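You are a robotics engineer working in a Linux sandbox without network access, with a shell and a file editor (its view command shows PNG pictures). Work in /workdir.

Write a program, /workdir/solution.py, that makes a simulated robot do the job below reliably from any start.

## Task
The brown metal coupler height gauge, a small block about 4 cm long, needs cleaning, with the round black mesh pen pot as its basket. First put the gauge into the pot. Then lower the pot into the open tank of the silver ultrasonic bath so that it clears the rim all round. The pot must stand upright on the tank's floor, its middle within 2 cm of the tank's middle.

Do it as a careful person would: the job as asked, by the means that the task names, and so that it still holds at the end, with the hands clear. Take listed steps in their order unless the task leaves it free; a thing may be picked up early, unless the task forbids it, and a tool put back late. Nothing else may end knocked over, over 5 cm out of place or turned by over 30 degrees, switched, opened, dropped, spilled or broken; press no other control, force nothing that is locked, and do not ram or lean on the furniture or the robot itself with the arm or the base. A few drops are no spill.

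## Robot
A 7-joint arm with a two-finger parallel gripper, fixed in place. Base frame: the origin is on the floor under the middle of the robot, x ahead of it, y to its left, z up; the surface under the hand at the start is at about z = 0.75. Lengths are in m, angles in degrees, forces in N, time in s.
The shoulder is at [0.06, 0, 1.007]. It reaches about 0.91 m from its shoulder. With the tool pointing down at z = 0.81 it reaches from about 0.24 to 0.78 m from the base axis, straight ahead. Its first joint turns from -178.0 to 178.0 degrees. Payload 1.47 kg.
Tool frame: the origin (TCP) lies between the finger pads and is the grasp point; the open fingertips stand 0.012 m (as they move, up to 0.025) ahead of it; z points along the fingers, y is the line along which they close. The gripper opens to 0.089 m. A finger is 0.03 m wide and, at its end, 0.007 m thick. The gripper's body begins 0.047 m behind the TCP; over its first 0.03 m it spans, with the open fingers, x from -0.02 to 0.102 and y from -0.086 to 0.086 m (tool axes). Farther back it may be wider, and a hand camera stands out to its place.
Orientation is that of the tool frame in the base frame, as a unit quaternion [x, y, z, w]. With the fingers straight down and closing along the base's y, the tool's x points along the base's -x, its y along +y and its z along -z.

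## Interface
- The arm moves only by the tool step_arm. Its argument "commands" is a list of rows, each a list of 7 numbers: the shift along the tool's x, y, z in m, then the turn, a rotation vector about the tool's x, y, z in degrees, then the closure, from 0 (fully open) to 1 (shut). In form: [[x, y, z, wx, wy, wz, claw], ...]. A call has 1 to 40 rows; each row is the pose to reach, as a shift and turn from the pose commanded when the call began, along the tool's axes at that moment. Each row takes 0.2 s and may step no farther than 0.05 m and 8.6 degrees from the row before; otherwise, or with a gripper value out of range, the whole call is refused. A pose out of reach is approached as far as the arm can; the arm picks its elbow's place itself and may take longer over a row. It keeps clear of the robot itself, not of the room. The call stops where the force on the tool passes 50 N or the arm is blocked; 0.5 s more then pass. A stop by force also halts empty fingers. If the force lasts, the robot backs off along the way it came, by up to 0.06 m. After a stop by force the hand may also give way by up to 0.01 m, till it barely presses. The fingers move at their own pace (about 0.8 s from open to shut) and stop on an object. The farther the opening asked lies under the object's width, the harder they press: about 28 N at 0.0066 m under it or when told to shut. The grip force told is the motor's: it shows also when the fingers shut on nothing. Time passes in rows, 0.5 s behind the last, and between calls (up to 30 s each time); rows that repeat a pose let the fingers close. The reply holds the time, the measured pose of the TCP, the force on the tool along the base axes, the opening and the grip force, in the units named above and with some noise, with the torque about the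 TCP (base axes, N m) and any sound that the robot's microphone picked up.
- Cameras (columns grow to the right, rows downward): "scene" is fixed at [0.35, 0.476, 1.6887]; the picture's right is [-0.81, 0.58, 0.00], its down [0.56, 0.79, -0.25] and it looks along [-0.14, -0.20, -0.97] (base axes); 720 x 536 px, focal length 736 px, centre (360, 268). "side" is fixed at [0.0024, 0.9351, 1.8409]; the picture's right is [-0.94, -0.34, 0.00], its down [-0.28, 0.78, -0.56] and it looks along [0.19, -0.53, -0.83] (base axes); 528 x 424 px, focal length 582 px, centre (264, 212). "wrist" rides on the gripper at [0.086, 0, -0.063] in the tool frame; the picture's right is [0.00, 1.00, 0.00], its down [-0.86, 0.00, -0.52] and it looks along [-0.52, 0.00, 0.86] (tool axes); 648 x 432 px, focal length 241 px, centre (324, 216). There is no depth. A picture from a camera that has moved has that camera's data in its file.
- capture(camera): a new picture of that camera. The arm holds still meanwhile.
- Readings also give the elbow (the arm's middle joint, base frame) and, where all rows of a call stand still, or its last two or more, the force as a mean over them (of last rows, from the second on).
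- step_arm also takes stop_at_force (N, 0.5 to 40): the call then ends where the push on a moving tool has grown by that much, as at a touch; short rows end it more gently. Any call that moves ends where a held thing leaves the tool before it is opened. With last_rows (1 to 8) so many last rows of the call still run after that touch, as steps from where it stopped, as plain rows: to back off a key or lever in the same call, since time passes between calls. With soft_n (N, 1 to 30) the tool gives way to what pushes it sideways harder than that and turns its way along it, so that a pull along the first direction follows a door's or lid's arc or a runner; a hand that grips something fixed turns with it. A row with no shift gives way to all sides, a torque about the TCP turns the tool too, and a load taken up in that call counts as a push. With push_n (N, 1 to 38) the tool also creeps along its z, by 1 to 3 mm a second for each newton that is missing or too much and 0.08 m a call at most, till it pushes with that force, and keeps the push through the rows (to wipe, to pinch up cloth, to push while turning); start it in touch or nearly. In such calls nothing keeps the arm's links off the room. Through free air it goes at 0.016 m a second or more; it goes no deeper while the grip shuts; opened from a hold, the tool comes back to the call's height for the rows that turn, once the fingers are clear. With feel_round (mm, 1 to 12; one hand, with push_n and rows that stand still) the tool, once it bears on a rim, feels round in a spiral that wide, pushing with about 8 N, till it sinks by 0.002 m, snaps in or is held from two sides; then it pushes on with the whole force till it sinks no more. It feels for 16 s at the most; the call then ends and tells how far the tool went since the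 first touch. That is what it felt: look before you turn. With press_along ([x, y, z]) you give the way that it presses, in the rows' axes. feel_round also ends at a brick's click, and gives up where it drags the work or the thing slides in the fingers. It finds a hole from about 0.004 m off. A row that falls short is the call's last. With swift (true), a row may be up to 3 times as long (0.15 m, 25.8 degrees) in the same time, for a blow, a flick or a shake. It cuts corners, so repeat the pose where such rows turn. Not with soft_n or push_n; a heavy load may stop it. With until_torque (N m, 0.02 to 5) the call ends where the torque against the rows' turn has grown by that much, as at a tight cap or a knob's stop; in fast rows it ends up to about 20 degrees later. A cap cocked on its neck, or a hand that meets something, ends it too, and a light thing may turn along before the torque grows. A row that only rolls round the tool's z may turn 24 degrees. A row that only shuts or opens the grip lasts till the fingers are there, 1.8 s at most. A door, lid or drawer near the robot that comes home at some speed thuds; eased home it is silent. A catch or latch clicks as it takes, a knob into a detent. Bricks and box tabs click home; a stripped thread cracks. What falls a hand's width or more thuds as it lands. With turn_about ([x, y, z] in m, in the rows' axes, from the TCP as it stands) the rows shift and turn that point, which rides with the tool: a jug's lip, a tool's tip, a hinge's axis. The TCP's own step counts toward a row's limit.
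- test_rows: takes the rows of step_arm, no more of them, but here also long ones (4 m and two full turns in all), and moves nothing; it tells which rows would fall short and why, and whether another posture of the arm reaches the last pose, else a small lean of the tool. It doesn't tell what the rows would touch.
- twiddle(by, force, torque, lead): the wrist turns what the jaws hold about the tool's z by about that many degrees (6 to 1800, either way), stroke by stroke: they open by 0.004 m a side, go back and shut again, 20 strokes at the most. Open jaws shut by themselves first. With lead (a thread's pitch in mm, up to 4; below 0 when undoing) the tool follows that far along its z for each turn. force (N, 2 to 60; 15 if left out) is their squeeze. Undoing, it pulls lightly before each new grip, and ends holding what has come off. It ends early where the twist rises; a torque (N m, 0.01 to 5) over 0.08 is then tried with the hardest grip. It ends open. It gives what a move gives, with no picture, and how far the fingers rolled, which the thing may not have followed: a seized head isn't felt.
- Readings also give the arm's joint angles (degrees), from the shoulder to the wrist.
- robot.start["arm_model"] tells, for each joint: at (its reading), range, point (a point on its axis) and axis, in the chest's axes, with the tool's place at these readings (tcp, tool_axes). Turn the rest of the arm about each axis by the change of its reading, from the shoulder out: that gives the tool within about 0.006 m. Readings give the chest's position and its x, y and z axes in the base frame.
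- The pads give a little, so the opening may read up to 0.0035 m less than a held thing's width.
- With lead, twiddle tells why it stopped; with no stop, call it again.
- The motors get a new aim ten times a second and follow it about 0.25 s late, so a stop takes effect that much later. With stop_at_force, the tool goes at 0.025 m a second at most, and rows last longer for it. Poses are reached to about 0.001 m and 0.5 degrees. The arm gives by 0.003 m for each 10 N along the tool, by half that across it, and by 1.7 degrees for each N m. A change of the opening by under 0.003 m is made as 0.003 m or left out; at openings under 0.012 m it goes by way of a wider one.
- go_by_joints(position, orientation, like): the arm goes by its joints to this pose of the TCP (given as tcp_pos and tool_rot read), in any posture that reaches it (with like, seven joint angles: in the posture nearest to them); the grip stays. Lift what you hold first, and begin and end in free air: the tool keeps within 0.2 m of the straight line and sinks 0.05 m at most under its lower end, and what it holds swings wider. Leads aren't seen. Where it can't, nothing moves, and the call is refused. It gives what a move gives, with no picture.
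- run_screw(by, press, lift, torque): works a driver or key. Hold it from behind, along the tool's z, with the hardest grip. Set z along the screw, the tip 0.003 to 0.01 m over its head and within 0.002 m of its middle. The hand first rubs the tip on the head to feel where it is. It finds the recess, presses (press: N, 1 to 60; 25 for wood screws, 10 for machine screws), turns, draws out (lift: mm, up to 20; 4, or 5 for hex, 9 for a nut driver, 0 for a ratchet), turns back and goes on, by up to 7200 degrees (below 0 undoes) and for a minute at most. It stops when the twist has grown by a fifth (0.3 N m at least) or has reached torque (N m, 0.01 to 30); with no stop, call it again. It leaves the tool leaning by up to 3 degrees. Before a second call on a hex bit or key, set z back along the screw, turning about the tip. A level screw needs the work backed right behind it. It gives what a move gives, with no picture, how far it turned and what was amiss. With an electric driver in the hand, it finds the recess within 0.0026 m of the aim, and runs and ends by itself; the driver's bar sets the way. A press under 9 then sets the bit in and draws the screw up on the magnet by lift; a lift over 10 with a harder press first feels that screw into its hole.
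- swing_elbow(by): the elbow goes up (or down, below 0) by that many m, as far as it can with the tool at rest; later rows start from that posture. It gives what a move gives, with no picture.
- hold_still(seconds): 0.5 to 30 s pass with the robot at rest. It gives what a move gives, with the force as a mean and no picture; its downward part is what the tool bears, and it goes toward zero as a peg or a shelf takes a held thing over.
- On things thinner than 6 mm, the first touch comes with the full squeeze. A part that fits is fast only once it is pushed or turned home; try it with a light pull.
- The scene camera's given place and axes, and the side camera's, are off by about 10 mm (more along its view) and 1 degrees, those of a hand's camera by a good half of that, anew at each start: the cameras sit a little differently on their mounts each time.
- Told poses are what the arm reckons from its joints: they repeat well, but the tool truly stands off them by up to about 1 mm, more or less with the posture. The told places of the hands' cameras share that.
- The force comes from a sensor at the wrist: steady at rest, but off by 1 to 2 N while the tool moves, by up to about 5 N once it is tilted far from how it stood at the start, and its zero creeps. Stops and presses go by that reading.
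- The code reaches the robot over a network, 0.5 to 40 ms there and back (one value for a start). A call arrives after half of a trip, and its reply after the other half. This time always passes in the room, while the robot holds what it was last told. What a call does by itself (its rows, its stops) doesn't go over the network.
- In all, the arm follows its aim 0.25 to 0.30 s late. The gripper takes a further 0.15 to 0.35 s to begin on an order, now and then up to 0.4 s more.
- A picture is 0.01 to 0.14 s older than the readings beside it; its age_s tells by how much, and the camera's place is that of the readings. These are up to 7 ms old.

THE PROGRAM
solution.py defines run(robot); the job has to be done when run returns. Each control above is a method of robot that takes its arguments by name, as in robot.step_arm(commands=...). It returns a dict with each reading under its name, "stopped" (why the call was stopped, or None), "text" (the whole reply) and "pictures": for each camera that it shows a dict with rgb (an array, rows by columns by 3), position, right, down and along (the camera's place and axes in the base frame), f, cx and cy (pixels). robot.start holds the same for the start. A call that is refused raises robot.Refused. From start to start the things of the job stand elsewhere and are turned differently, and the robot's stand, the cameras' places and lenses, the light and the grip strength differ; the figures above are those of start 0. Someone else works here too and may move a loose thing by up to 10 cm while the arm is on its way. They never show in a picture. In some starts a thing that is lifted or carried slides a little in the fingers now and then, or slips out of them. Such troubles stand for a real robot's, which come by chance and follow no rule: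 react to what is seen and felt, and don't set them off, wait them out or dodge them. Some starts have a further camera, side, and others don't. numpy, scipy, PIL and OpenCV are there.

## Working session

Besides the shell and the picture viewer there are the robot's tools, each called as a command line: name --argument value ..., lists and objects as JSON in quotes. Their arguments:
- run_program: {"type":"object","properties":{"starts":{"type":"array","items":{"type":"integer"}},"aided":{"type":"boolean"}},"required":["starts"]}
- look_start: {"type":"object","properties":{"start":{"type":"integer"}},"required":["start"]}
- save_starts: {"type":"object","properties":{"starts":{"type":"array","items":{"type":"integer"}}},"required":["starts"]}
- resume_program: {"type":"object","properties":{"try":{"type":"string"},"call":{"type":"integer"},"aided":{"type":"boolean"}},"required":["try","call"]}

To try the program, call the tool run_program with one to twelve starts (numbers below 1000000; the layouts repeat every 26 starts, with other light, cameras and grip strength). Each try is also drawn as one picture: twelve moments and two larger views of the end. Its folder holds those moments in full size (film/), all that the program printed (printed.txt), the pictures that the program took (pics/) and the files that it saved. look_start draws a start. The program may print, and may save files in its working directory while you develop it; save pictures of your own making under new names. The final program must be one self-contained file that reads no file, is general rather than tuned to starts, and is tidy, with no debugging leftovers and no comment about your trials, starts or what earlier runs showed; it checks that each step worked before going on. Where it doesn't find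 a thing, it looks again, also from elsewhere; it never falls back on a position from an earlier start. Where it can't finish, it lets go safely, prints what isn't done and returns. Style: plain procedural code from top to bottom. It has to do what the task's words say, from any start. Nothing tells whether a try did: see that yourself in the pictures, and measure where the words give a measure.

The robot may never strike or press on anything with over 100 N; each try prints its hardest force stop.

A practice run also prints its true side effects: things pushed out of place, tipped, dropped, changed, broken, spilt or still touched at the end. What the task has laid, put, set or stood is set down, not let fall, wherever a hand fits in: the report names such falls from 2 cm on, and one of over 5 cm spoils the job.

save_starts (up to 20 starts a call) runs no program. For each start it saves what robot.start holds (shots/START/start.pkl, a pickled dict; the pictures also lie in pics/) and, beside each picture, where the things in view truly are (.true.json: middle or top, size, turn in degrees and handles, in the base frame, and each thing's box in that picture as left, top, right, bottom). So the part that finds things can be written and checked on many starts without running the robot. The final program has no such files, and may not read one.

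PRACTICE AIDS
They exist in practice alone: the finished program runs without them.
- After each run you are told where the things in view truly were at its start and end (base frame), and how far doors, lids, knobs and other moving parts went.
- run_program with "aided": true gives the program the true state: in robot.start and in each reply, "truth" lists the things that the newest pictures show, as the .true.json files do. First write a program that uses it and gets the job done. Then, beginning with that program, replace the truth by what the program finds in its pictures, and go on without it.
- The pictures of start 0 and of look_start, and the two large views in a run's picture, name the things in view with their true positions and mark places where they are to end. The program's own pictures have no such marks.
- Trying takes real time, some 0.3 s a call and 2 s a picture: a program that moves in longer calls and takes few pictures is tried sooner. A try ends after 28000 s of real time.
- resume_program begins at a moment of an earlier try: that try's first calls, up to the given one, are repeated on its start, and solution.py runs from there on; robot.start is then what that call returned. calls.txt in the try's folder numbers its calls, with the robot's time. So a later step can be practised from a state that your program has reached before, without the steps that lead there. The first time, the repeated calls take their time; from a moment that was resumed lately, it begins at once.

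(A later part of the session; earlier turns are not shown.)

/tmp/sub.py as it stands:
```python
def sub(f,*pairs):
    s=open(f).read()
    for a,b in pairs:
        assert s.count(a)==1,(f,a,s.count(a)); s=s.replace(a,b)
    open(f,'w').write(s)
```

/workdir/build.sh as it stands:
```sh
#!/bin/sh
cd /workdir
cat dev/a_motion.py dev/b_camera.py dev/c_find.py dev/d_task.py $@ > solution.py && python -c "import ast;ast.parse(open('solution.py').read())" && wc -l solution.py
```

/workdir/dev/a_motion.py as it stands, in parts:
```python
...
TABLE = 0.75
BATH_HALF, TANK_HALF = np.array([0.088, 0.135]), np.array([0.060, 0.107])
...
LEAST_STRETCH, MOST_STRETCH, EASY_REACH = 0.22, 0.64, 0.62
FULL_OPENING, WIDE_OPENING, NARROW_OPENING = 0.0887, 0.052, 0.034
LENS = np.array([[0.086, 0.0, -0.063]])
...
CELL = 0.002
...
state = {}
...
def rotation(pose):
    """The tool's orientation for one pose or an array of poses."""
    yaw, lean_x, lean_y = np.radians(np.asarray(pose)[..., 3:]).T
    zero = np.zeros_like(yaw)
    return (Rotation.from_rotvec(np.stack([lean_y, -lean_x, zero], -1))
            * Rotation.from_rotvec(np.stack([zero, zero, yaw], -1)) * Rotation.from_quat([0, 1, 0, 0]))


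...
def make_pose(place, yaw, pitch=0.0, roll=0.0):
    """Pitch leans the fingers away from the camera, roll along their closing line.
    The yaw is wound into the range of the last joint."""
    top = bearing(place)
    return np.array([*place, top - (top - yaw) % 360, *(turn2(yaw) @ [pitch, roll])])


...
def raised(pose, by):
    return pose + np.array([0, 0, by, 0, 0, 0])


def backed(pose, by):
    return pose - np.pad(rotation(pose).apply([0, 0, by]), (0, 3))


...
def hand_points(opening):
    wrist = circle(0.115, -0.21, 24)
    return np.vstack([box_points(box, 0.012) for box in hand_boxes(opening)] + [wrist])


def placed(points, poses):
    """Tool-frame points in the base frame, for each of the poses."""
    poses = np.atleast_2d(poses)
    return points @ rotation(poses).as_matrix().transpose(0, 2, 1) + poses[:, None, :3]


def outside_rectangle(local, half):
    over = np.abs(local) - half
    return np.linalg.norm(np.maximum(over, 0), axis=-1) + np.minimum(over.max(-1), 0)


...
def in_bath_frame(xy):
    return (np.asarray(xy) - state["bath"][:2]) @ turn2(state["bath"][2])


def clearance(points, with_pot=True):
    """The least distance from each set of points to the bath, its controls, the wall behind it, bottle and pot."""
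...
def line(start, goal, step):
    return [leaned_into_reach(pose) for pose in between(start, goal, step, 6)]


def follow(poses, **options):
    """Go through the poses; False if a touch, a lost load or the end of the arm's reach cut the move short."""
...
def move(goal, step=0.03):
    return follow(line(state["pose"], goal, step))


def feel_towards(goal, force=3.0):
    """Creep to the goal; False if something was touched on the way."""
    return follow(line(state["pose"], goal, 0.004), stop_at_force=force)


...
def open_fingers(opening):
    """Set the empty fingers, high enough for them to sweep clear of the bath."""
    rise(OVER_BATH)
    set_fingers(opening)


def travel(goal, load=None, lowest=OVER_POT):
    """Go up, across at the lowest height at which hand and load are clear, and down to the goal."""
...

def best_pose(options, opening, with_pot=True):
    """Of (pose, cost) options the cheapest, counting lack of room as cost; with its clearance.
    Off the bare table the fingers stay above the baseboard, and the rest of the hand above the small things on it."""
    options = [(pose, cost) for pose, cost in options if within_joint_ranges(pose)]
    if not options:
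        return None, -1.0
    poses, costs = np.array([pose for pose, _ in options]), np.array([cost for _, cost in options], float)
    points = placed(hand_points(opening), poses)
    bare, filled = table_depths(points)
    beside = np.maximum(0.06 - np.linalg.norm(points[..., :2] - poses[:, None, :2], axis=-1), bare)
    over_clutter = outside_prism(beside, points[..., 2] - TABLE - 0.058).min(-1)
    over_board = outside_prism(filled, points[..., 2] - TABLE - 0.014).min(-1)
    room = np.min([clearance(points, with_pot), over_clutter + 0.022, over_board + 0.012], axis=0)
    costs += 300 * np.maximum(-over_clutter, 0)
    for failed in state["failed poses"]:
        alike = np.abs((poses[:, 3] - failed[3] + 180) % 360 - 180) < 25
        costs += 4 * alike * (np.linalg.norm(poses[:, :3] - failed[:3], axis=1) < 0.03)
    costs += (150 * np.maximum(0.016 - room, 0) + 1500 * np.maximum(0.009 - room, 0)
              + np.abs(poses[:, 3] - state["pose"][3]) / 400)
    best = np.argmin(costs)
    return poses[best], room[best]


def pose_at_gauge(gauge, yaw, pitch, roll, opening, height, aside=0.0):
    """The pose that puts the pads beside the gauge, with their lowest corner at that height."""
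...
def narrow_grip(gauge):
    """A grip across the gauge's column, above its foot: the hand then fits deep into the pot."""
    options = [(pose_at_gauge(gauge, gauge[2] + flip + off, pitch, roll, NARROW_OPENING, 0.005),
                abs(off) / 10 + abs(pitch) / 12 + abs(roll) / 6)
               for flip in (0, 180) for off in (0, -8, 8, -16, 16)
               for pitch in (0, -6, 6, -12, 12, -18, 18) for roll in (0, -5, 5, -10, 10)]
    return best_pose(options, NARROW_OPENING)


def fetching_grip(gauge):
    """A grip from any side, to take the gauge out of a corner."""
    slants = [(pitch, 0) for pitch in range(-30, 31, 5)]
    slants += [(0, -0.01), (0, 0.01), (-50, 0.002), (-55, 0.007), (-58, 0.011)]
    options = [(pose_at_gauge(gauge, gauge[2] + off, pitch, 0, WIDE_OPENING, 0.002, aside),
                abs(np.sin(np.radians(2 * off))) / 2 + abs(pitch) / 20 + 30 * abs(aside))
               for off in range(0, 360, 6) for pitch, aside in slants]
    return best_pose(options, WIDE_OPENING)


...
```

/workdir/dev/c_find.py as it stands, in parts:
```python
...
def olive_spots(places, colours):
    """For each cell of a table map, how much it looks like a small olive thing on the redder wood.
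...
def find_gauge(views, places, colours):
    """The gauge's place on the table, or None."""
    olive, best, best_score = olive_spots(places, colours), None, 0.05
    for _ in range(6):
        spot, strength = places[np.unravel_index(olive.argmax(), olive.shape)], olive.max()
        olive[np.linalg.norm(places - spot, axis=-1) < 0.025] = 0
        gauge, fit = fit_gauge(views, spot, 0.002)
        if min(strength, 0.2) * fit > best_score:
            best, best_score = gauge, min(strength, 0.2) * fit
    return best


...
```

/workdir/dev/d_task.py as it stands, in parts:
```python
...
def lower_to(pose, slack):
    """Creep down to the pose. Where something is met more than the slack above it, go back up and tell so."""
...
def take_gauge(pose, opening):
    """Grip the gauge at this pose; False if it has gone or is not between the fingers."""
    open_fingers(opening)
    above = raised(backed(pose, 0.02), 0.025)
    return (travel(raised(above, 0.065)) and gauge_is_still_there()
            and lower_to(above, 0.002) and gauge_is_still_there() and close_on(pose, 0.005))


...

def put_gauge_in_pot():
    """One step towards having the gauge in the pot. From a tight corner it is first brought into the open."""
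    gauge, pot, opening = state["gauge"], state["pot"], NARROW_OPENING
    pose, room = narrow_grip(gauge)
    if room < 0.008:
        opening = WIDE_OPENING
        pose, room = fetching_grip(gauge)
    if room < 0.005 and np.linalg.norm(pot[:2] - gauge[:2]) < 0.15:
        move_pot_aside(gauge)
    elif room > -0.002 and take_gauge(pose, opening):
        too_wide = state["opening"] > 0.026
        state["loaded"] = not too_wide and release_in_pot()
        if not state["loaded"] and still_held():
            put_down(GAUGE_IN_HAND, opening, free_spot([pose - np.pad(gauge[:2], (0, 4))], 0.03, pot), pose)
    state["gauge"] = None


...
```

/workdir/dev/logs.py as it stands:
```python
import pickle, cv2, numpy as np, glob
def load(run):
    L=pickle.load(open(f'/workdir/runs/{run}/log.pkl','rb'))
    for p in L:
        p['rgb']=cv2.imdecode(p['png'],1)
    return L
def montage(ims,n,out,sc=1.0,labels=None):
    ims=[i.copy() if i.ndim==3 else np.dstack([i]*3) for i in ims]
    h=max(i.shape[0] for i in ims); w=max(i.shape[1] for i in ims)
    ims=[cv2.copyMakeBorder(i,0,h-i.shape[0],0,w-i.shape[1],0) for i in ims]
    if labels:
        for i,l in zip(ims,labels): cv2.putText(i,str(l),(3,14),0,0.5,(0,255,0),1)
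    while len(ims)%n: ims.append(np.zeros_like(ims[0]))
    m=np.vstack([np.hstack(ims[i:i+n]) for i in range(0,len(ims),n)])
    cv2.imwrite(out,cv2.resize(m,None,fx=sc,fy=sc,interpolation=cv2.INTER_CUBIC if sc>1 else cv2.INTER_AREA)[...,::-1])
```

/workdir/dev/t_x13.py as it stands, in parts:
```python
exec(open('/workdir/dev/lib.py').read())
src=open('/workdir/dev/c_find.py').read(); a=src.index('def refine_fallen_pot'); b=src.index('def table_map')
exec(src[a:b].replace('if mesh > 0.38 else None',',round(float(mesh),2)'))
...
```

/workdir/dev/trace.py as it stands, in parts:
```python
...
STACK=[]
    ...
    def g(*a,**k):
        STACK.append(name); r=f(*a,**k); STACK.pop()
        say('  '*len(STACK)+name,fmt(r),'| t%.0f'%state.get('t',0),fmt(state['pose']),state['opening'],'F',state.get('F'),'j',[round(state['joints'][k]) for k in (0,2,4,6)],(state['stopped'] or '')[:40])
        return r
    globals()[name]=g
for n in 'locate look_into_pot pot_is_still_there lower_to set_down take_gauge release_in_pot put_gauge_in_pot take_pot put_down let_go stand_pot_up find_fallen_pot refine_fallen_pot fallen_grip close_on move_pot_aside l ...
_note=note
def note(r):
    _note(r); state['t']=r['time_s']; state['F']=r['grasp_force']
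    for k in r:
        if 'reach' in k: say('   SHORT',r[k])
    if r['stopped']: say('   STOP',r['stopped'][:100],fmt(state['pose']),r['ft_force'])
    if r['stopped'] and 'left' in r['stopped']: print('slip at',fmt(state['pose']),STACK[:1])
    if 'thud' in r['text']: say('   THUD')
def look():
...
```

```bash
cd /workdir; cat > /tmp/e.py <<'EOF'
exec(open('/tmp/sub.py').read())
sub('dev/c_find.py',('olive_spots(places, colours), None, 0.05','olive_spots(places, colours), None, 0.024'),
('''        if min(strength, 0.2) * fit > best_score:
            best, best_score = gauge, min(strength, 0.2) * fit
''','''        score = (min(strength, 0.22) - 0.07) * (fit - 0.1)
        if score > best_score:
            best, best_score = gauge, score
'''))
EOF
python /tmp/e.py
cat > dev/t_y11.py <<'EOF'
exec(open('/workdir/dev/lib.py').read())
seen=set();rows=[]
for f in sorted(glob.glob('/tmp/sv2/*.pkl')):
    D=pickle.load(open(f,'rb')); state.update(D['st']); g=D['g']
    if np.linalg.norm(g[:2]-D['p'][:2])<0.042: continue
    key=(D['run'].split('start')[1],round(g[0],2),round(g[1],2))
    if key in seen: continue
    seen.add(key)
    i,j=np.round((g[:2]-D['mid']+0.3)/CELL).astype(int)
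    rows.append((D['run'],D['k'],outside_rectangle(in_bath_frame(g[:2]),BATH_HALF),float(D['filled'][i,j]),D['T']['centre'][2],clearance(np.array([[*g[:2],TABLE+0.01]]),False)))
print(len(rows),sum(r[1]>0 for r in rows))
for r in sorted(rows,key=lambda r:r[5])[:10]: print('wall',r[0],r[1],np.round(r[2:],3))
for r in sorted(rows,key=lambda r:r[3])[:10]: print('board',r[0],r[1],np.round(r[2:],3))
EOF
python dev/t_y11.py; grep -n -E " 1(19|2[0-3])\.[0-9]" runs/047_start90/calls.txt
```

```text
139 68
wall 047_start90 37 [0.006 0.01  0.756 0.006]
wall 047_start90 28 [0.007 0.009 0.756 0.007]
wall 047_start90 19 [0.012 0.014 0.756 0.012]
wall 026_start51 17 [0.02  0.008 0.756 0.02 ]
wall 023_start41 0 [0.032 0.03  0.756 0.032]
wall 029_start67 0 [0.032 0.032 0.756 0.032]
wall 013_start26 19 [0.034 0.047 0.756 0.034]
wall 023_start47 10 [0.035 0.038 0.756 0.035]
wall 047_start90 10 [0.084 0.057 0.757 0.037]
wall 023_start47 28 [0.038 0.045 0.756 0.038]
board 019_start34 18 [ 0.069 -0.014  0.757  0.069]
board 026_start51 17 [0.02  0.008 0.756 0.02 ]
board 047_start82 19 [0.137 0.008 0.756 0.12 ]
board 047_start90 28 [0.007 0.009 0.756 0.007]
board 047_start90 37 [0.006 0.01  0.756 0.006]
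board 047_start90 19 [0.012 0.014 0.756 0.012]
board 026_start14 19 [0.132 0.014 0.756 0.132]
board 028_start59 10 [0.138 0.016 0.756 0.138]
board 041_start79 10 [0.129 0.02  0.756 0.109]
board 026_start29 111 [0.144 0.027 0.756 0.131]
57:57 119.6 s step_arm
58:58 122.6 s step_arm
59:59 122.6 s capture
```

```bash
cd /workdir; cat > /tmp/e.py <<'EOF'
exec(open('/tmp/sub.py').read())
sub('dev/a_motion.py',
('FULL_OPENING, WIDE_OPENING, NARROW_OPENING = 0.0887, 0.052, 0.034','FULL_OPENING, WIDE_OPENING, NARROW_OPENING, GAUGE_COLUMN = 0.0887, 0.052, 0.034, 0.010'),
('def best_pose(options, opening, with_pot=True):','def best_pose(options, *openings, with_pot=True):'),
('''    """Of (pose, cost) options the cheapest, counting lack of room as cost; with its clearance.''','''    """Of (pose, cost) options the cheapest, counting lack of room at any of these openings as cost; with its clearance.'''),
('    points = placed(hand_points(opening), poses)\n    bare,','    points = placed(np.vstack([hand_points(opening) for opening in openings]), poses)\n    bare,'),
('return best_pose(options, NARROW_OPENING)','return best_pose(options, NARROW_OPENING, GAUGE_COLUMN)'),
('''    return best_pose(options, WIDE_OPENING)
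''','''    return best_pose(options, WIDE_OPENING, GAUGE_COLUMN)


def dragging_pose(gauge):
    """The shut fingertips on top of the gauge, with the hand leaning out of its corner."""
    options = [(pose_at_gauge(gauge, yaw, 0, roll, 0, 0.011), abs(roll) / 20)
               for yaw in range(0, 360, 6) for roll in (-50, -45, -40, -35, 35, 40, 45, 50)]
    return best_pose(options, 0)
'''))
EOF
python /tmp/e.py
cat > dev/t_y12.py <<'EOF'
exec(open('/workdir/dev/lib.py').read())
seen=set();rows=[]; _bp=best_pose
for f in sorted(glob.glob('/tmp/sv/*.pkl')):
    D=pickle.load(open(f,'rb')); state.update(D['st']); g=D['g']
    if np.linalg.norm(g[:2]-D['p'][:2])<0.042 or D['st']['fallen'] is not None: continue
    key=(D['run'].split('start')[1] if D['k'] else 0,round(g[0],2),round(g[1],2))
    if key in seen: continue
    seen.add(key)
    axis=np.arange(-0.3,0.3+CELL/2,CELL); mid=D['mid']
    places=np.stack(np.meshgrid(mid[0]+axis,mid[1]+axis,[TABLE+0.006],indexing='ij'),-1)[:,:,0]
    state['bare map']=(places,D['depth'].astype(np.float32)); state['failed poses']=[]; state['pose']=np.array([.3,.4,1,-160,0,0])
    best_pose=lambda o,*a,**k:_bp(o,a[0],**k); old=narrow_grip(g)
    best_pose=_bp; new=narrow_grip(g)
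    if new[1]>=0.008:
        if abs(new[1]-old[1])>0.002: print('narrow',D['run'],D['k'],round(old[1],3),round(new[1],3))
        continue
    best_pose=lambda o,*a,**k:_bp(o,a[0],**k); oldf=fetching_grip(g)
    best_pose=_bp; newf=fetching_grip(g)
    print(D['run'],D['k'],'narrow %.3f %.3f fetch %.3f %.3f'%(old[1],new[1],oldf[1],newf[1]),newf[0][3:].round(0),'wall %.3f pot %.3f'%(clearance(np.array([[*g[:2],TABLE+0.01]]),False),np.linalg.norm(g[:2]-D['p'][:2])-0.04), dragging_pose(g) if newf[1]<0.008 else '')
EOF
python dev/t_y12.py
```

```text
013_start26 19 narrow 0.005 0.005 fetch 0.012 0.012 [-47.  14. -15.] wall 0.034 pot 0.074 
narrow 013_start33 0 0.028 0.025
narrow 020_start14 0 0.028 0.025
020_start37 0 narrow 0.001 0.001 fetch 0.012 0.012 [-94.  -0.  -5.] wall 0.179 pot 0.039 
023_start49 0 narrow -0.004 -0.004 fetch 0.009 0.009 [-218.   43.  -34.] wall 0.040 pot 0.073 
023_start49 8 narrow -0.004 -0.004 fetch 0.009 0.009 [-2. 15. -1.] wall 0.040 pot 0.091 
023_start50 19 narrow 0.003 0.000 fetch -0.002 -0.003 [-69.   0.   0.] wall 0.067 pot 0.019 (array([   0.3327,    0.5793,    0.7855, -138.    ,   23.4196,  -26.0101]), np.float64(0.004587054371396934))
026_start51 17 narrow -0.005 -0.005 fetch 0.001 0.001 [-198.   55.  -18.] wall 0.020 pot 0.170 (array([   0.3727,    0.4713,    0.7838, -108.    ,   42.7975,  -13.9058]), np.float64(0.009149031964523024))
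027_start29 0 narrow 0.007 0.006 fetch 0.009 0.004 [-182.   30.   -1.] wall 0.131 pot 0.064 (array([   0.2607,    0.5392,    0.7855, -162.    ,   10.8156,  -33.287 ]), np.float64(0.008134297319223466))
narrow 027_start29 10 0.028 0.025
narrow 028_start63 11 0.028 0.025
narrow 029_start65 10 0.028 0.025
029_start68 28 narrow -0.013 -0.013 fetch 0.006 0.001 [-79.   0.   0.] wall 0.090 pot 0.019 (array([   0.2598,    0.5133,    0.7847, -168.    ,    8.3165,  -39.1259]), np.float64(0.01302370633069068))
narrow 030_start70 10 0.028 0.025
narrow 030_start70 29 0.028 0.025
narrow 030_start70 56 0.028 0.025
041_start75 11 narrow -0.003 -0.003 fetch 0.001 0.001 [-121.    5.    9.] wall 0.065 pot 0.041 (array([   0.2847,    0.5233,    0.7855, -138.    ,   23.4196,  -26.0101]), np.float64(0.014079094266536711))
047_start82 10 narrow -0.000 -0.000 fetch 0.010 0.010 [-212.   13.   -8.] wall 0.105 pot 0.031 
047_start82 19 narrow 0.007 0.007 fetch 0.009 0.007 [-179.   15.    0.] wall 0.120 pot 0.041 (array([   0.2219,    0.4576,    0.7855, -192.    ,   -7.2769,  -34.2352]), np.float64(0.00957357643635104))
047_start82 37 narrow 0.004 0.004 fetch 0.016 0.016 [-73.   3. -10.] wall 0.085 pot 0.035 
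047_start90 10 narrow 0.001 0.001 fetch 0.013 0.013 [-177.   55.    3.] wall 0.037 pot 0.265 
047_start90 19 narrow -0.014 -0.014 fetch 0.008 0.000 [-183.   58.   -3.] wall 0.012 pot 0.161 (array([  0.3784,   0.589 ,   0.7827, -90.    ,  50.    ,  -0.    ]), np.float64(0.007500486732194195))
047_start90 28 narrow -0.014 -0.014 fetch 0.004 -0.005 [-179.   58.    1.] wall 0.007 pot 0.156 (array([  0.3814,   0.583 ,   0.7827, -90.    ,  50.    ,  -0.    ]), np.float64(0.0023164825929931354))
047_start90 37 narrow -0.013 -0.014 fetch 0.006 -0.006 [-182.   58.   -2.] wall 0.006 pot 0.149 (array([  0.3834,   0.575 ,   0.7827, -90.    ,  50.    ,  -0.    ]), np.float64(0.0010345590118929215))
```

```bash
cd /workdir; cat > /tmp/e.py <<'EOF'
exec(open('/tmp/sub.py').read())
sub('dev/d_task.py',
('''def put_gauge_in_pot():
''','''def drag_gauge_out(gauge):
    """Draw the gauge away from what it lies against, under a light press of the shut fingertips."""
    pose, room = dragging_pose(gauge)
    open_fingers(0)
    if room > -0.002 and travel(backed(pose, 0.06)) and lower_to(raised(pose, 0.006), 0.004):
        feel_towards(raised(pose, -0.006))
        pressed = raised(state["pose"], -0.001)
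        follow([pressed] + line(pressed, pressed - np.pad(0.045 * pose[4:] / np.linalg.norm(pose[4:]), (0, 4)), 0.004))


def put_gauge_in_pot():
'''),
('''    elif room > -0.002 and take_gauge(pose, opening):''','''    elif room < 0.003:
        drag_gauge_out(gauge)
    elif take_gauge(pose, opening):'''))
sub('dev/trace.py',('locate look_into_pot','locate drag_gauge_out dragging_pose look_into_pot'))
EOF
python /tmp/e.py; ./build.sh dev/trace.py
```

```text
1097 solution.py
```

resume_program --try "047_start90" --call 57 --aided true

```text
start 90: the program ran to its end; ended at 2385 s after 1002 calls; force stops 0; side effects: none; picture: runs/048_start90/film.png
truly, at the start (base frame, m): brown height gauge middle [0.398, 0.669, 0.756], turned 148.0 degrees; pen pot middle [0.34, 0.396, 0.799], turned 169.0 degrees; bath top [0.497, 0.465, 0.81], turned -90.0 degrees; track rubber middle [-0.08, 0.46, 0.76], turned -75.0 degrees; wheelset middle [0.134, 0.465, 0.768], turned -59.0 degrees; wheelset middle [0.144, 0.524, 0.768], turned -102.0 degrees; wheelset middle [0.136, 0.542, 0.768], turned -86.0 degrees; flat wagon middle [0.21, 0.42, 0.772], turned -90.0 degrees; goods van middle [0.21, 0.57, 0.787], turned -90.0 degrees; open wagon middle [0.06, 0.68, 0.785], turned -90.0 degrees
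truly, at the end (base frame, m): brown height gauge middle [0.4, 0.577, 0.756], turned -98.0 degrees; pen pot middle [0.34, 0.396, 0.799], turned 169.0 degrees; bath top [0.497, 0.465, 0.81], turned -90.0 degrees; goods van middle [0.21, 0.57, 0.787], turned -90.0 degrees; ultrasonic bath middle [0.497, 0.465, 0.84], turned -90.0 degrees; wash bottle middle [0.529, 0.655, 0.855], turned 180.0 degrees; ultrasonic bath timer knob middle [0.401, 0.431, 0.782], turned to 0.0 degrees (shut 0.0, open 270.0); label printer power button middle [0.423, 0.825, 0.833], slid to -0.0 (shut 0.0, open 0.002); throttle power key middle [0.191, 0.77, 0.81], slid to -0.0 (shut 0.0, open 0.002); flat wagon middle [0.21, 0.42, 0.772], turned -90.0 degrees; wheelset middle [0.144, 0.524, 0.768], turned -102.0 degrees; direction slider middle [0.151, 0.76, 0.815], slid to 0.018 (shut 0.0, open 0.018); wheelset middle [0.136, 0.542, 0.768], turned -86.0 degrees; ultrasonic bath power button middle [0.407, 0.37, 0.776], slid to -0.0 (shut 0.0, open 0.002); throttle cord middle [0.475, 0.741, 0.761]; wheelset middle [0.134, 0.465, 0.768], turned -59.0 degrees
truly, parts that move: ultrasonic bath timer knob turns from 0 (shut) to 270 (open) degrees: 0 at the start, 0 to 0 on the way, 0 at the end; ultrasonic bath power button slides from 0 (shut) to 2 (open) mm: -0 at the start, -0 to -0 on the way, -0 at the end; throttle power key slides from 0 (shut) to 2 (open) mm: -0 at the start, -0 to -0 on the way, -0 at the end; direction slider slides from 0 (shut) to 18 (open) mm: 18 at the start, 18 to 18 on the way, 18 at the end; label printer power button slides from 0 (shut) to 2 (open) mm: -0 at the start, -0 to -0 on the way, -0 at the end; speed knob turns from 0 (shut) to 270 (open) degrees: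 0 at the start, 0 to 0 on the way, 0 at the end
slip at [0.376, 0.603, 0.843, -187.471, 57.394, -7.824] ['put_gauge_in_pot']
slip at [0.376, 0.589, 0.87, -178.821, 57.782, 1.432] ['put_gauge_in_pot']
slip at [0.373, 0.596, 0.82, -183.149, 58.127, -3.035] ['put_gauge_in_pot']
Not done: the gauge is not in the pot, and the loaded pot does not stand in the middle of the tank; too many tries failed.
```

```bash
cd /workdir; cut -c1-185 runs/048_start90/trace.txt | head -70
```

```text
  find_bath [0.496, 0.464, -0.25] | t141 [0.27, 0.44, 1.1, -169.559, -0.104, -0.125] 0.034 F 0.0 j [46, 19, -1, 55] 
  find_pot [0.34, 0.396, 0.75] | t141 [0.27, 0.44, 1.1, -169.559, -0.104, -0.125] 0.034 F 0.0 j [46, 19, -1, 55] 
  find_bottle [0.514, 0.656] | t141 [0.27, 0.44, 1.1, -169.559, -0.104, -0.125] 0.034 F 0.0 j [46, 19, -1, 55] 
  find_gauge [0.399, 0.591, -93.0] | t141 [0.27, 0.44, 1.1, -169.559, -0.104, -0.125] 0.034 F 0.0 j [46, 19, -1, 55] 
locate True | t141 [0.27, 0.44, 1.1, -169.559, -0.104, -0.125] 0.034 F 0.0 j [46, 19, -1, 55] 
  travel True | t150 [0.276, 0.378, 0.944, -164.933, 14.455, 3.766] 0.034 F 0.2 j [46, 18, -11, 56] 
      truth g [0.397, 0.589, 0.756] -93.0 0 p [0.34, 0.396, 0.799] 0
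  find_pot [0.341, 0.395, 0.75] | t150 [0.276, 0.378, 0.944, -164.933, 14.455, 3.766] 0.034 F 0.2 j [46, 18, -11, 56] 
look_into_pot {..} | t150 [0.276, 0.378, 0.944, -164.933, 14.455, 3.766] 0.034 F 0.2 j [46, 18, -11, 56] 
pot_holds_gauge False | t150 [0.276, 0.378, 0.944, -164.933, 14.455, 3.766] 0.034 F 0.2 j [46, 18, -11, 56] 
  narrow_grip ([0.399, 0.591, 0.779, -101.0, 0.0, 0.0],-0.014) | t150 [0.276, 0.378, 0.944, -164.933, 14.455, 3.766] 0.034 F 0.2 j [46, 18, -11, 56] 
  fetching_grip ([0.38, 0.592, 0.777, -183.0, 57.921, -3.035],-0.001) | t150 [0.276, 0.378, 0.944, -164.933, 14.455, 3.766] 0.034 F 0.2 j [46, 18, -11, 56] 
    dragging_pose ([0.38, 0.591, 0.783, -90.0, 50.0, -0.0],0.006) | t150 [0.276, 0.378, 0.944, -164.933, 14.455, 3.766] 0.034 F 0.2 j [46, 18, -11, 56] 
    travel True | t161 [0.335, 0.59, 0.821, -90.089, 50.195, -0.207] 0.0 F 22.2 j [64, 19, -76, 34] 
    lower_to True | t164 [0.38, 0.592, 0.789, -90.089, 50.195, -0.207] 0.0 F 22.5 j [62, 17, -79, 34] 
   STOP stopped in row 5: the force on the tool changed by as much as was asked; the commanded pose now lies [0.379, 0.592, 0.782, -90.268, 50.049, 0.05] [-1.1, -0.3, 1.0]
  drag_gauge_out None | t169 [0.334, 0.591, 0.781, -90.268, 50.049, 0.05] 0.0 F 22.4 j [65, 18, -78, 38] 
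put_gauge_in_pot None | t169 [0.334, 0.591, 0.781, -90.268, 50.049, 0.05] 0.0 F 22.4 j [65, 18, -78, 38] 
  travel True | t173 [0.342, 0.328, 0.944, -90.082, -0.071, 15.045] 0.0 F 22.8 j [34, 11, 18, -57] 
      truth g [0.397, 0.589, 0.756] -93.0 0 p [0.34, 0.396, 0.799] 0
  find_pot [0.342, 0.395, 0.75] | t173 [0.342, 0.328, 0.944, -90.082, -0.071, 15.045] 0.0 F 22.8 j [34, 11, 18, -57] 
look_into_pot {..} | t173 [0.342, 0.328, 0.944, -90.082, -0.071, 15.045] 0.0 F 22.8 j [34, 11, 18, -57] 
pot_holds_gauge False | t173 [0.342, 0.328, 0.944, -90.082, -0.071, 15.045] 0.0 F 22.8 j [34, 11, 18, -57] 
  find_bath [0.496, 0.464, -0.25] | t196 [0.27, 0.44, 1.1, -169.559, 0.114, 0.01] 0.034 F 0.1 j [56, 9, 0, 54] 
  find_pot [0.34, 0.396, 0.75] | t196 [0.27, 0.44, 1.1, -169.559, 0.114, 0.01] 0.034 F 0.1 j [56, 9, 0, 54] 
  find_bottle [0.514, 0.656] | t196 [0.27, 0.44, 1.1, -169.559, 0.114, 0.01] 0.034 F 0.1 j [56, 9, 0, 54] 
  find_gauge [0.398, 0.592, -93.0] | t196 [0.27, 0.44, 1.1, -169.559, 0.114, 0.01] 0.034 F 0.1 j [56, 9, 0, 54] 
locate True | t196 [0.27, 0.44, 1.1, -169.559, 0.114, 0.01] 0.034 F 0.1 j [56, 9, 0, 54] 
  narrow_grip ([0.397, 0.588, 0.783, -93.0, 0.942, 17.975],-0.014) | t196 [0.27, 0.44, 1.1, -169.559, 0.114, 0.01] 0.034 F 0.1 j [56, 9, 0, 54] 
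  fetching_grip ([0.379, 0.592, 0.777, -183.0, 57.921, -3.035],-0.000) | t196 [0.27, 0.44, 1.1, -169.559, 0.114, 0.01] 0.034 F 0.1 j [56, 9, 0, 54] 
    dragging_pose ([0.379, 0.592, 0.783, -90.0, 50.0, -0.0],0.007) | t196 [0.27, 0.44, 1.1, -169.559, 0.114, 0.01] 0.034 F 0.1 j [56, 9, 0, 54] 
    travel True | t213 [0.333, 0.592, 0.821, -89.911, 50.122, -0.212] 0.0 F 22.7 j [74, 5, -67, 32] 
    lower_to True | t216 [0.379, 0.592, 0.789, -90.0, 49.941, 0.084] 0.0 F 22.6 j [71, 3, -70, 32] 
   STOP stopped in row 5: the force on the tool changed by as much as was asked; the commanded pose now lies [0.38, 0.592, 0.782, -90.0, 49.941, 0.084] [-0.7, -0.2, 1.4]
  drag_gauge_out None | t221 [0.334, 0.592, 0.781, -90.0, 49.941, 0.084] 0.0 F 22.9 j [75, 4, -69, 36] 
put_gauge_in_pot None | t221 [0.334, 0.592, 0.781, -90.0, 49.941, 0.084] 0.0 F 22.9 j [75, 4, -69, 36] 
  travel True | t226 [0.34, 0.329, 0.945, -90.0, 0.0, 15.114] 0.0 F 22.6 j [48, -3, 14, -53] 
      truth g [0.395, 0.589, 0.756] -93.0 0 p [0.34, 0.396, 0.799] 0
  find_pot [0.342, 0.395, 0.75] | t226 [0.34, 0.329, 0.945, -90.0, 0.0, 15.114] 0.0 F 22.6 j [48, -3, 14, -53] 
look_into_pot {..} | t226 [0.34, 0.329, 0.945, -90.0, 0.0, 15.114] 0.0 F 22.6 j [48, -3, 14, -53] 
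pot_holds_gauge False | t226 [0.34, 0.329, 0.945, -90.0, 0.0, 15.114] 0.0 F 22.6 j [48, -3, 14, -53] 
  find_bath [0.496, 0.464, -0.25] | t248 [0.27, 0.44, 1.1, -169.445, 0.104, 0.125] 0.034 F 0.1 j [71, -7, 0, 54] 
  find_pot [0.34, 0.396, 0.75] | t248 [0.27, 0.44, 1.1, -169.445, 0.104, 0.125] 0.034 F 0.1 j [71, -7, 0, 54] 
  find_bottle [0.514, 0.656] | t248 [0.27, 0.44, 1.1, -169.445, 0.104, 0.125] 0.034 F 0.1 j [71, -7, 0, 54] 
  find_gauge [0.395, 0.592, -93.0] | t248 [0.27, 0.44, 1.1, -169.445, 0.104, 0.125] 0.034 F 0.1 j [71, -7, 0, 54] 
locate True | t248 [0.27, 0.44, 1.1, -169.445, 0.104, 0.125] 0.034 F 0.1 j [71, -7, 0, 54] 
  narrow_grip ([0.395, 0.592, 0.779, -85.0, 0.0, 0.0],-0.014) | t248 [0.27, 0.44, 1.1, -169.445, 0.104, 0.125] 0.034 F 0.1 j [71, -7, 0, 54] 
  fetching_grip ([0.377, 0.592, 0.777, -183.0, 57.921, -3.035],0.002) | t248 [0.27, 0.44, 1.1, -169.445, 0.104, 0.125] 0.034 F 0.1 j [71, -7, 0, 54] 
    dragging_pose ([0.378, 0.592, 0.784, -90.0, 45.0, -0.0],0.009) | t248 [0.27, 0.44, 1.1, -169.445, 0.104, 0.125] 0.034 F 0.1 j [71, -7, 0, 54] 
    travel True | t265 [0.335, 0.591, 0.826, -90.088, 45.046, -0.201] 0.0 F 22.7 j [85, -11, -52, 23] 
    lower_to True | t269 [0.378, 0.592, 0.79, -90.088, 45.046, -0.201] 0.0 F 22.9 j [81, -12, -53, 23] 
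   STOP stopped in row 5: the force on the tool changed by as much as was asked; the commanded pose now lies [0.378, 0.592, 0.783, -90.263, 44.822, 0.147] [-1.2, -0.5, 0.7]
  drag_gauge_out None | t274 [0.333, 0.593, 0.782, -90.175, 44.641, 0.181] 0.0 F 22.7 j [85, -11, -53, 27] 
put_gauge_in_pot None | t274 [0.333, 0.593, 0.782, -90.175, 44.641, 0.181] 0.0 F 22.7 j [85, -11, -53, 27] 
  travel True | t278 [0.339, 0.329, 0.944, -89.837, 0.141, 14.954] 0.0 F 22.5 j [66, -20, 8, -49] 
      truth g [0.396, 0.59, 0.756] -93.0 0 p [0.34, 0.396, 0.799] 0
  find_pot [0.342, 0.395, 0.75] | t278 [0.339, 0.329, 0.944, -89.837, 0.141, 14.954] 0.0 F 22.5 j [66, -20, 8, -49] 
look_into_pot {..} | t278 [0.339, 0.329, 0.944, -89.837, 0.141, 14.954] 0.0 F 22.5 j [66, -20, 8, -49] 
pot_holds_gauge False | t278 [0.339, 0.329, 0.944, -89.837, 0.141, 14.954] 0.0 F 22.5 j [66, -20, 8, -49] 
  find_bath [0.496, 0.464, -0.25] | t302 [0.269, 0.44, 1.1, -169.217, -0.114, -0.011] 0.034 F 0.1 j [54, 11, 0, 54] 
  find_pot [0.34, 0.396, 0.75] | t302 [0.269, 0.44, 1.1, -169.217, -0.114, -0.011] 0.034 F 0.1 j [54, 11, 0, 54] 
  find_bottle [0.514, 0.656] | t302 [0.269, 0.44, 1.1, -169.217, -0.114, -0.011] 0.034 F 0.1 j [54, 11, 0, 54] 
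  find_gauge [0.396, 0.592, -93.0] | t302 [0.269, 0.44, 1.1, -169.217, -0.114, -0.011] 0.034 F 0.1 j [54, 11, 0, 54] 
locate True | t302 [0.269, 0.44, 1.1, -169.217, -0.114, -0.011] 0.034 F 0.1 j [54, 11, 0, 54] 
  narrow_grip ([0.396, 0.592, 0.779, -85.0, 0.0, 0.0],-0.013) | t302 [0.269, 0.44, 1.1, -169.217, -0.114, -0.011] 0.034 F 0.1 j [54, 11, 0, 54] 
  fetching_grip ([0.378, 0.593, 0.777, -183.0, 57.921, -3.035],0.001) | t302 [0.269, 0.44, 1.1, -169.217, -0.114, -0.011] 0.034 F 0.1 j [54, 11, 0, 54] 
    dragging_pose ([0.377, 0.592, 0.783, -90.0, 50.0, -0.0],0.008) | t302 [0.269, 0.44, 1.1, -169.217, -0.114, -0.011] 0.034 F 0.1 j [54, 11, 0, 54] 
    travel True | t318 [0.331, 0.592, 0.822, -89.821, 50.014, 0.245] 0.0 F 22.3 j [72, 9, -70, 33] 
    lower_to True | t322 [0.377, 0.592, 0.789, -89.821, 49.867, 0.245] 0.0 F 22.3 j [69, 7, -72, 33] 
   STOP stopped in row 5: the force on the tool changed by as much as was asked; the commanded pose now lies [0.378, 0.592, 0.782, -90.358, 49.867, -0.156] [-0.8, -0.6, 0.9]
```

```bash
cd /workdir; cat build.sh; cat > dev/p_drag.py <<'EOF'


def run(robot):
    state.update({"robot": robot, "claw": 0.0, "mount": np.zeros(6), "bath": np.array([0.497,0.465,0]), "bottle": None, "pot": np.array([0.34,0.396,0.75]),
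                  "fallen": None, "gauge": None, "loaded": False, "seated": False, "failed poses": []})
    note(robot.start); STACK.append('x')
    open_fingers(0)
    def truth():
        move(backed(state['pose'],0.04)); travel(make_pose([0.30,0.59,0.95],-170,-10)); look()
        g=TR['brown height gauge']; return np.array([*g['centre'][:2],g['yaw']])
    g=truth(); print(g)
    for roll,shift,press in ((50,0.005,0.001),(50,0.005,0.003),(45,0.006,0.002),(52,0.007,0.002)):
        pose=pose_at_gauge(g,-90,0,roll,0,0.011); pose[0]+=shift
        travel(backed(pose,0.06)); a=lower_to(raised(pose,0.006),0.004); b=feel_towards(raised(pose,-0.006)); z=state['pose'][2]-pose[2]
        pressed=raised(state['pose'],-press)
        follow([pressed]); print('force',robot.hold_still(seconds=0.5)['ft_force'])
        follow(line(state['pose'],pressed-[0.03,0,0,0,0,0],0.003))
        g2=truth(); print(roll,shift,press,a,b,round(z,4),g2,TR['brown height gauge'].get('tilt'),TR['bath']['top'])
        g=g2
        if g[0]<0.385: break
EOF
cat dev/trace.py dev/p_drag.py > /tmp/pp.py; ./build.sh /tmp/pp.py
```

```text
#!/bin/sh
cd /workdir
cat dev/a_motion.py dev/b_camera.py dev/c_find.py dev/d_task.py $@ > solution.py && python -c "import ast;ast.parse(open('solution.py').read())" && wc -l solution.py
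1117 solution.py
```

resume_program --try "047_start90" --call 57 --aided true

```text
start 90: the program ran to its end; ended at 234 s after 50 calls; force stops 0; side effects: none; picture: runs/049_start90/film.png
truly, at the start (base frame, m): brown height gauge middle [0.398, 0.669, 0.756], turned 148.0 degrees; pen pot middle [0.34, 0.396, 0.799], turned 169.0 degrees; bath top [0.497, 0.465, 0.81], turned -90.0 degrees; track rubber middle [-0.08, 0.46, 0.76], turned -75.0 degrees; wheelset middle [0.134, 0.465, 0.768], turned -59.0 degrees; wheelset middle [0.144, 0.524, 0.768], turned -102.0 degrees; wheelset middle [0.136, 0.542, 0.768], turned -86.0 degrees; flat wagon middle [0.21, 0.42, 0.772], turned -90.0 degrees; goods van middle [0.21, 0.57, 0.787], turned -90.0 degrees; open wagon middle [0.06, 0.68, 0.785], turned -90.0 degrees
truly, at the end (base frame, m): brown height gauge middle [0.374, 0.593, 0.756], turned -86.0 degrees; pen pot middle [0.34, 0.396, 0.799], turned 169.0 degrees; bath top [0.497, 0.465, 0.81], turned -90.0 degrees; goods van middle [0.21, 0.569, 0.787], turned -90.0 degrees; wheelset middle [0.144, 0.524, 0.768], turned -102.0 degrees; wheelset middle [0.136, 0.542, 0.768], turned -86.0 degrees; ultrasonic bath timer knob middle [0.401, 0.431, 0.782], turned to 0.0 degrees (shut 0.0, open 270.0); throttle power key middle [0.191, 0.77, 0.81], slid to -0.0 (shut 0.0, open 0.002); wash bottle middle [0.529, 0.655, 0.855], turned 180.0 degrees; flat wagon middle [0.21, 0.42, 0.772], turned -90.0 degrees; ultrasonic bath middle [0.497, 0.465, 0.84], turned -90.0 degrees; direction slider middle [0.151, 0.76, 0.815], slid to 0.018 (shut 0.0, open 0.018); wheelset middle [0.134, 0.465, 0.768], turned -59.0 degrees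; label printer power button middle [0.423, 0.825, 0.833], slid to -0.0 (shut 0.0, open 0.002); throttle cord middle [0.475, 0.741, 0.761]; ultrasonic bath power button middle [0.407, 0.37, 0.776], slid to -0.0 (shut 0.0, open 0.002)
truly, parts that move: ultrasonic bath timer knob turns from 0 (shut) to 270 (open) degrees: 0 at the start, 0 to 0 on the way, 0 at the end; ultrasonic bath power button slides from 0 (shut) to 2 (open) mm: -0 at the start, -0 to -0 on the way, -0 at the end; label printer power button slides from 0 (shut) to 2 (open) mm: -0 at the start, -0 to -0 on the way, -0 at the end; throttle power key slides from 0 (shut) to 2 (open) mm: -0 at the start, -0 to -0 on the way, -0 at the end; direction slider slides from 0 (shut) to 18 (open) mm: 18 at the start, 18 to 18 on the way, 18 at the end; speed knob turns from 0 (shut) to 270 (open) degrees: 0 at the start, 0 to 0 on the way, 0 at the end
[  0.397   0.589 -93.   ]
force [-0.9, -0.6, 3.1]
50 0.005 0.001 True False -0.0008 [  0.396   0.589 -92.   ] 0 [0.497, 0.465, 0.81]
force [-1.6, -1.6, 4.9]
50 0.005 0.003 True False -0.0009 [  0.388   0.59  -89.   ] 0 [0.497, 0.465, 0.81]
force [-1.4, -1.1, 3.6]
45 0.006 0.002 True False -0.0006 [  0.386   0.591 -89.   ] 0 [0.497, 0.465, 0.81]
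force [-1.4, -1.2, 3.6]
52 0.007 0.002 True False -0.0006 [  0.374   0.593 -86.   ] 0 [0.497, 0.465, 0.81]
```

```bash
cd /workdir; python - <<'EOF'
s=open('dev/p_drag.py').read()
s=s[:s.index("    for roll,shift")]+'''    for roll,shift,press in ((50,0.005,6),(50,0.005,0.005),(50,0.002,6),(40,0.003,10),(50,0.005,0.005)):
        pose=pose_at_gauge(g,-90,0,roll,0,0.011); pose[0]+=shift
        travel(backed(pose,0.06)); a=lower_to(raised(pose,0.006),0.004); b=feel_towards(raised(pose,-0.006)); z=state['pose'][2]-pose[2]
        if press<1:
            pressed=raised(state['pose'],-press)
            follow([pressed]*2+line(pressed,pressed-[0.02,0,0,0,0,0],0.003))
        else:
            p0=state['pose']
            follow([p0]*8+line(p0,p0-[0.02,0,0,0,0,0],0.002),push_n=press,press_along=rotation(p0).inv().apply([0,0,-1]).tolist())
        print('force',robot.hold_still(seconds=0.5)['ft_force'],state['pose'][2]-pose[2])
        move(raised(state['pose'],0.012),0.004)
        g2=truth(); print(roll,shift,press,a,b,round(z,4),g2-g,TR['brown height gauge'].get('tilt'),TR['bath']['top'])
        g=g2
'''
open('dev/p_drag.py','w').write(s)
EOF
cat dev/trace.py dev/p_drag.py > /tmp/pp.py; ./build.sh /tmp/pp.py
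```

```text
1121 solution.py
```

resume_program --try "047_start90" --call 57 --aided true

```text
start 90: the program ran to its end; ended at 265 s after 61 calls; force stops 0; side effects: none; picture: runs/050_start90/film.png
truly, at the start (base frame, m): brown height gauge middle [0.398, 0.669, 0.756], turned 148.0 degrees; pen pot middle [0.34, 0.396, 0.799], turned 169.0 degrees; bath top [0.497, 0.465, 0.81], turned -90.0 degrees; track rubber middle [-0.08, 0.46, 0.76], turned -75.0 degrees; wheelset middle [0.134, 0.465, 0.768], turned -59.0 degrees; wheelset middle [0.144, 0.524, 0.768], turned -102.0 degrees; wheelset middle [0.136, 0.542, 0.768], turned -86.0 degrees; flat wagon middle [0.21, 0.42, 0.772], turned -90.0 degrees; goods van middle [0.21, 0.57, 0.787], turned -90.0 degrees; open wagon middle [0.06, 0.68, 0.785], turned -90.0 degrees
truly, at the end (base frame, m): brown height gauge middle [0.348, 0.596, 0.756], turned -87.0 degrees; pen pot middle [0.34, 0.396, 0.799], turned 169.0 degrees; bath top [0.497, 0.465, 0.81], turned -90.0 degrees; goods van middle [0.201, 0.563, 0.787], turned -80.0 degrees; wheelset middle [0.144, 0.524, 0.768], turned -102.0 degrees; wheelset middle [0.136, 0.542, 0.768], turned -86.0 degrees; ultrasonic bath timer knob middle [0.401, 0.431, 0.782], turned to 0.0 degrees (shut 0.0, open 270.0); throttle power key middle [0.191, 0.77, 0.81], slid to -0.0 (shut 0.0, open 0.002); wash bottle middle [0.529, 0.655, 0.855], turned 180.0 degrees; flat wagon middle [0.21, 0.42, 0.772], turned -90.0 degrees; ultrasonic bath middle [0.497, 0.465, 0.84], turned -90.0 degrees; direction slider middle [0.151, 0.76, 0.815], slid to 0.018 (shut 0.0, open 0.018); wheelset middle [0.134, 0.465, 0.768], turned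 -59.0 degrees; label printer power button middle [0.423, 0.825, 0.833], slid to -0.0 (shut 0.0, open 0.002); throttle cord middle [0.475, 0.741, 0.761]; ultrasonic bath power button middle [0.407, 0.37, 0.776], slid to -0.0 (shut 0.0, open 0.002)
truly, parts that move: ultrasonic bath timer knob turns from 0 (shut) to 270 (open) degrees: 0 at the start, 0 to 0 on the way, 0 at the end; ultrasonic bath power button slides from 0 (shut) to 2 (open) mm: -0 at the start, -0 to -0 on the way, -0 at the end; label printer power button slides from 0 (shut) to 2 (open) mm: -0 at the start, -0 to -0 on the way, -0 at the end; throttle power key slides from 0 (shut) to 2 (open) mm: -0 at the start, -0 to -0 on the way, -0 at the end; direction slider slides from 0 (shut) to 18 (open) mm: 18 at the start, 18 to 18 on the way, 18 at the end; speed knob turns from 0 (shut) to 270 (open) degrees: 0 at the start, 0 to 0 on the way, 0 at the end
[  0.397   0.589 -93.   ]
force [0.8, -0.3, 6.7] -0.0010215086780231974
50 0.005 6 True False -0.0008 [-1.6e-02  1.0e-03  4.0e+00] 0 [0.497, 0.465, 0.81]
force [1.6, 0.2, 6.7] -0.0012215086780231754
50 0.005 0.005 True False -0.0008 [-0.011  0.001  1.   ] 0 [0.497, 0.465, 0.81]
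force [0.8, -0.3, 4.8] -0.009621508678023138
50 0.002 6 True False -0.0008 [-0.003  0.001  0.   ] 0 [0.497, 0.465, 0.81]
force [-1.5, -1.5, 6.5] -0.00472549714370174
40 0.003 10 True False -0.0006 [-0.012  0.002 -1.   ] 0 [0.497, 0.465, 0.81]
force [-0.9, -0.4, 0.3] -0.006321508678023169
50 0.005 0.005 True False -0.0007 [-0.007  0.002  2.   ] 0 [0.497, 0.465, 0.81]
```

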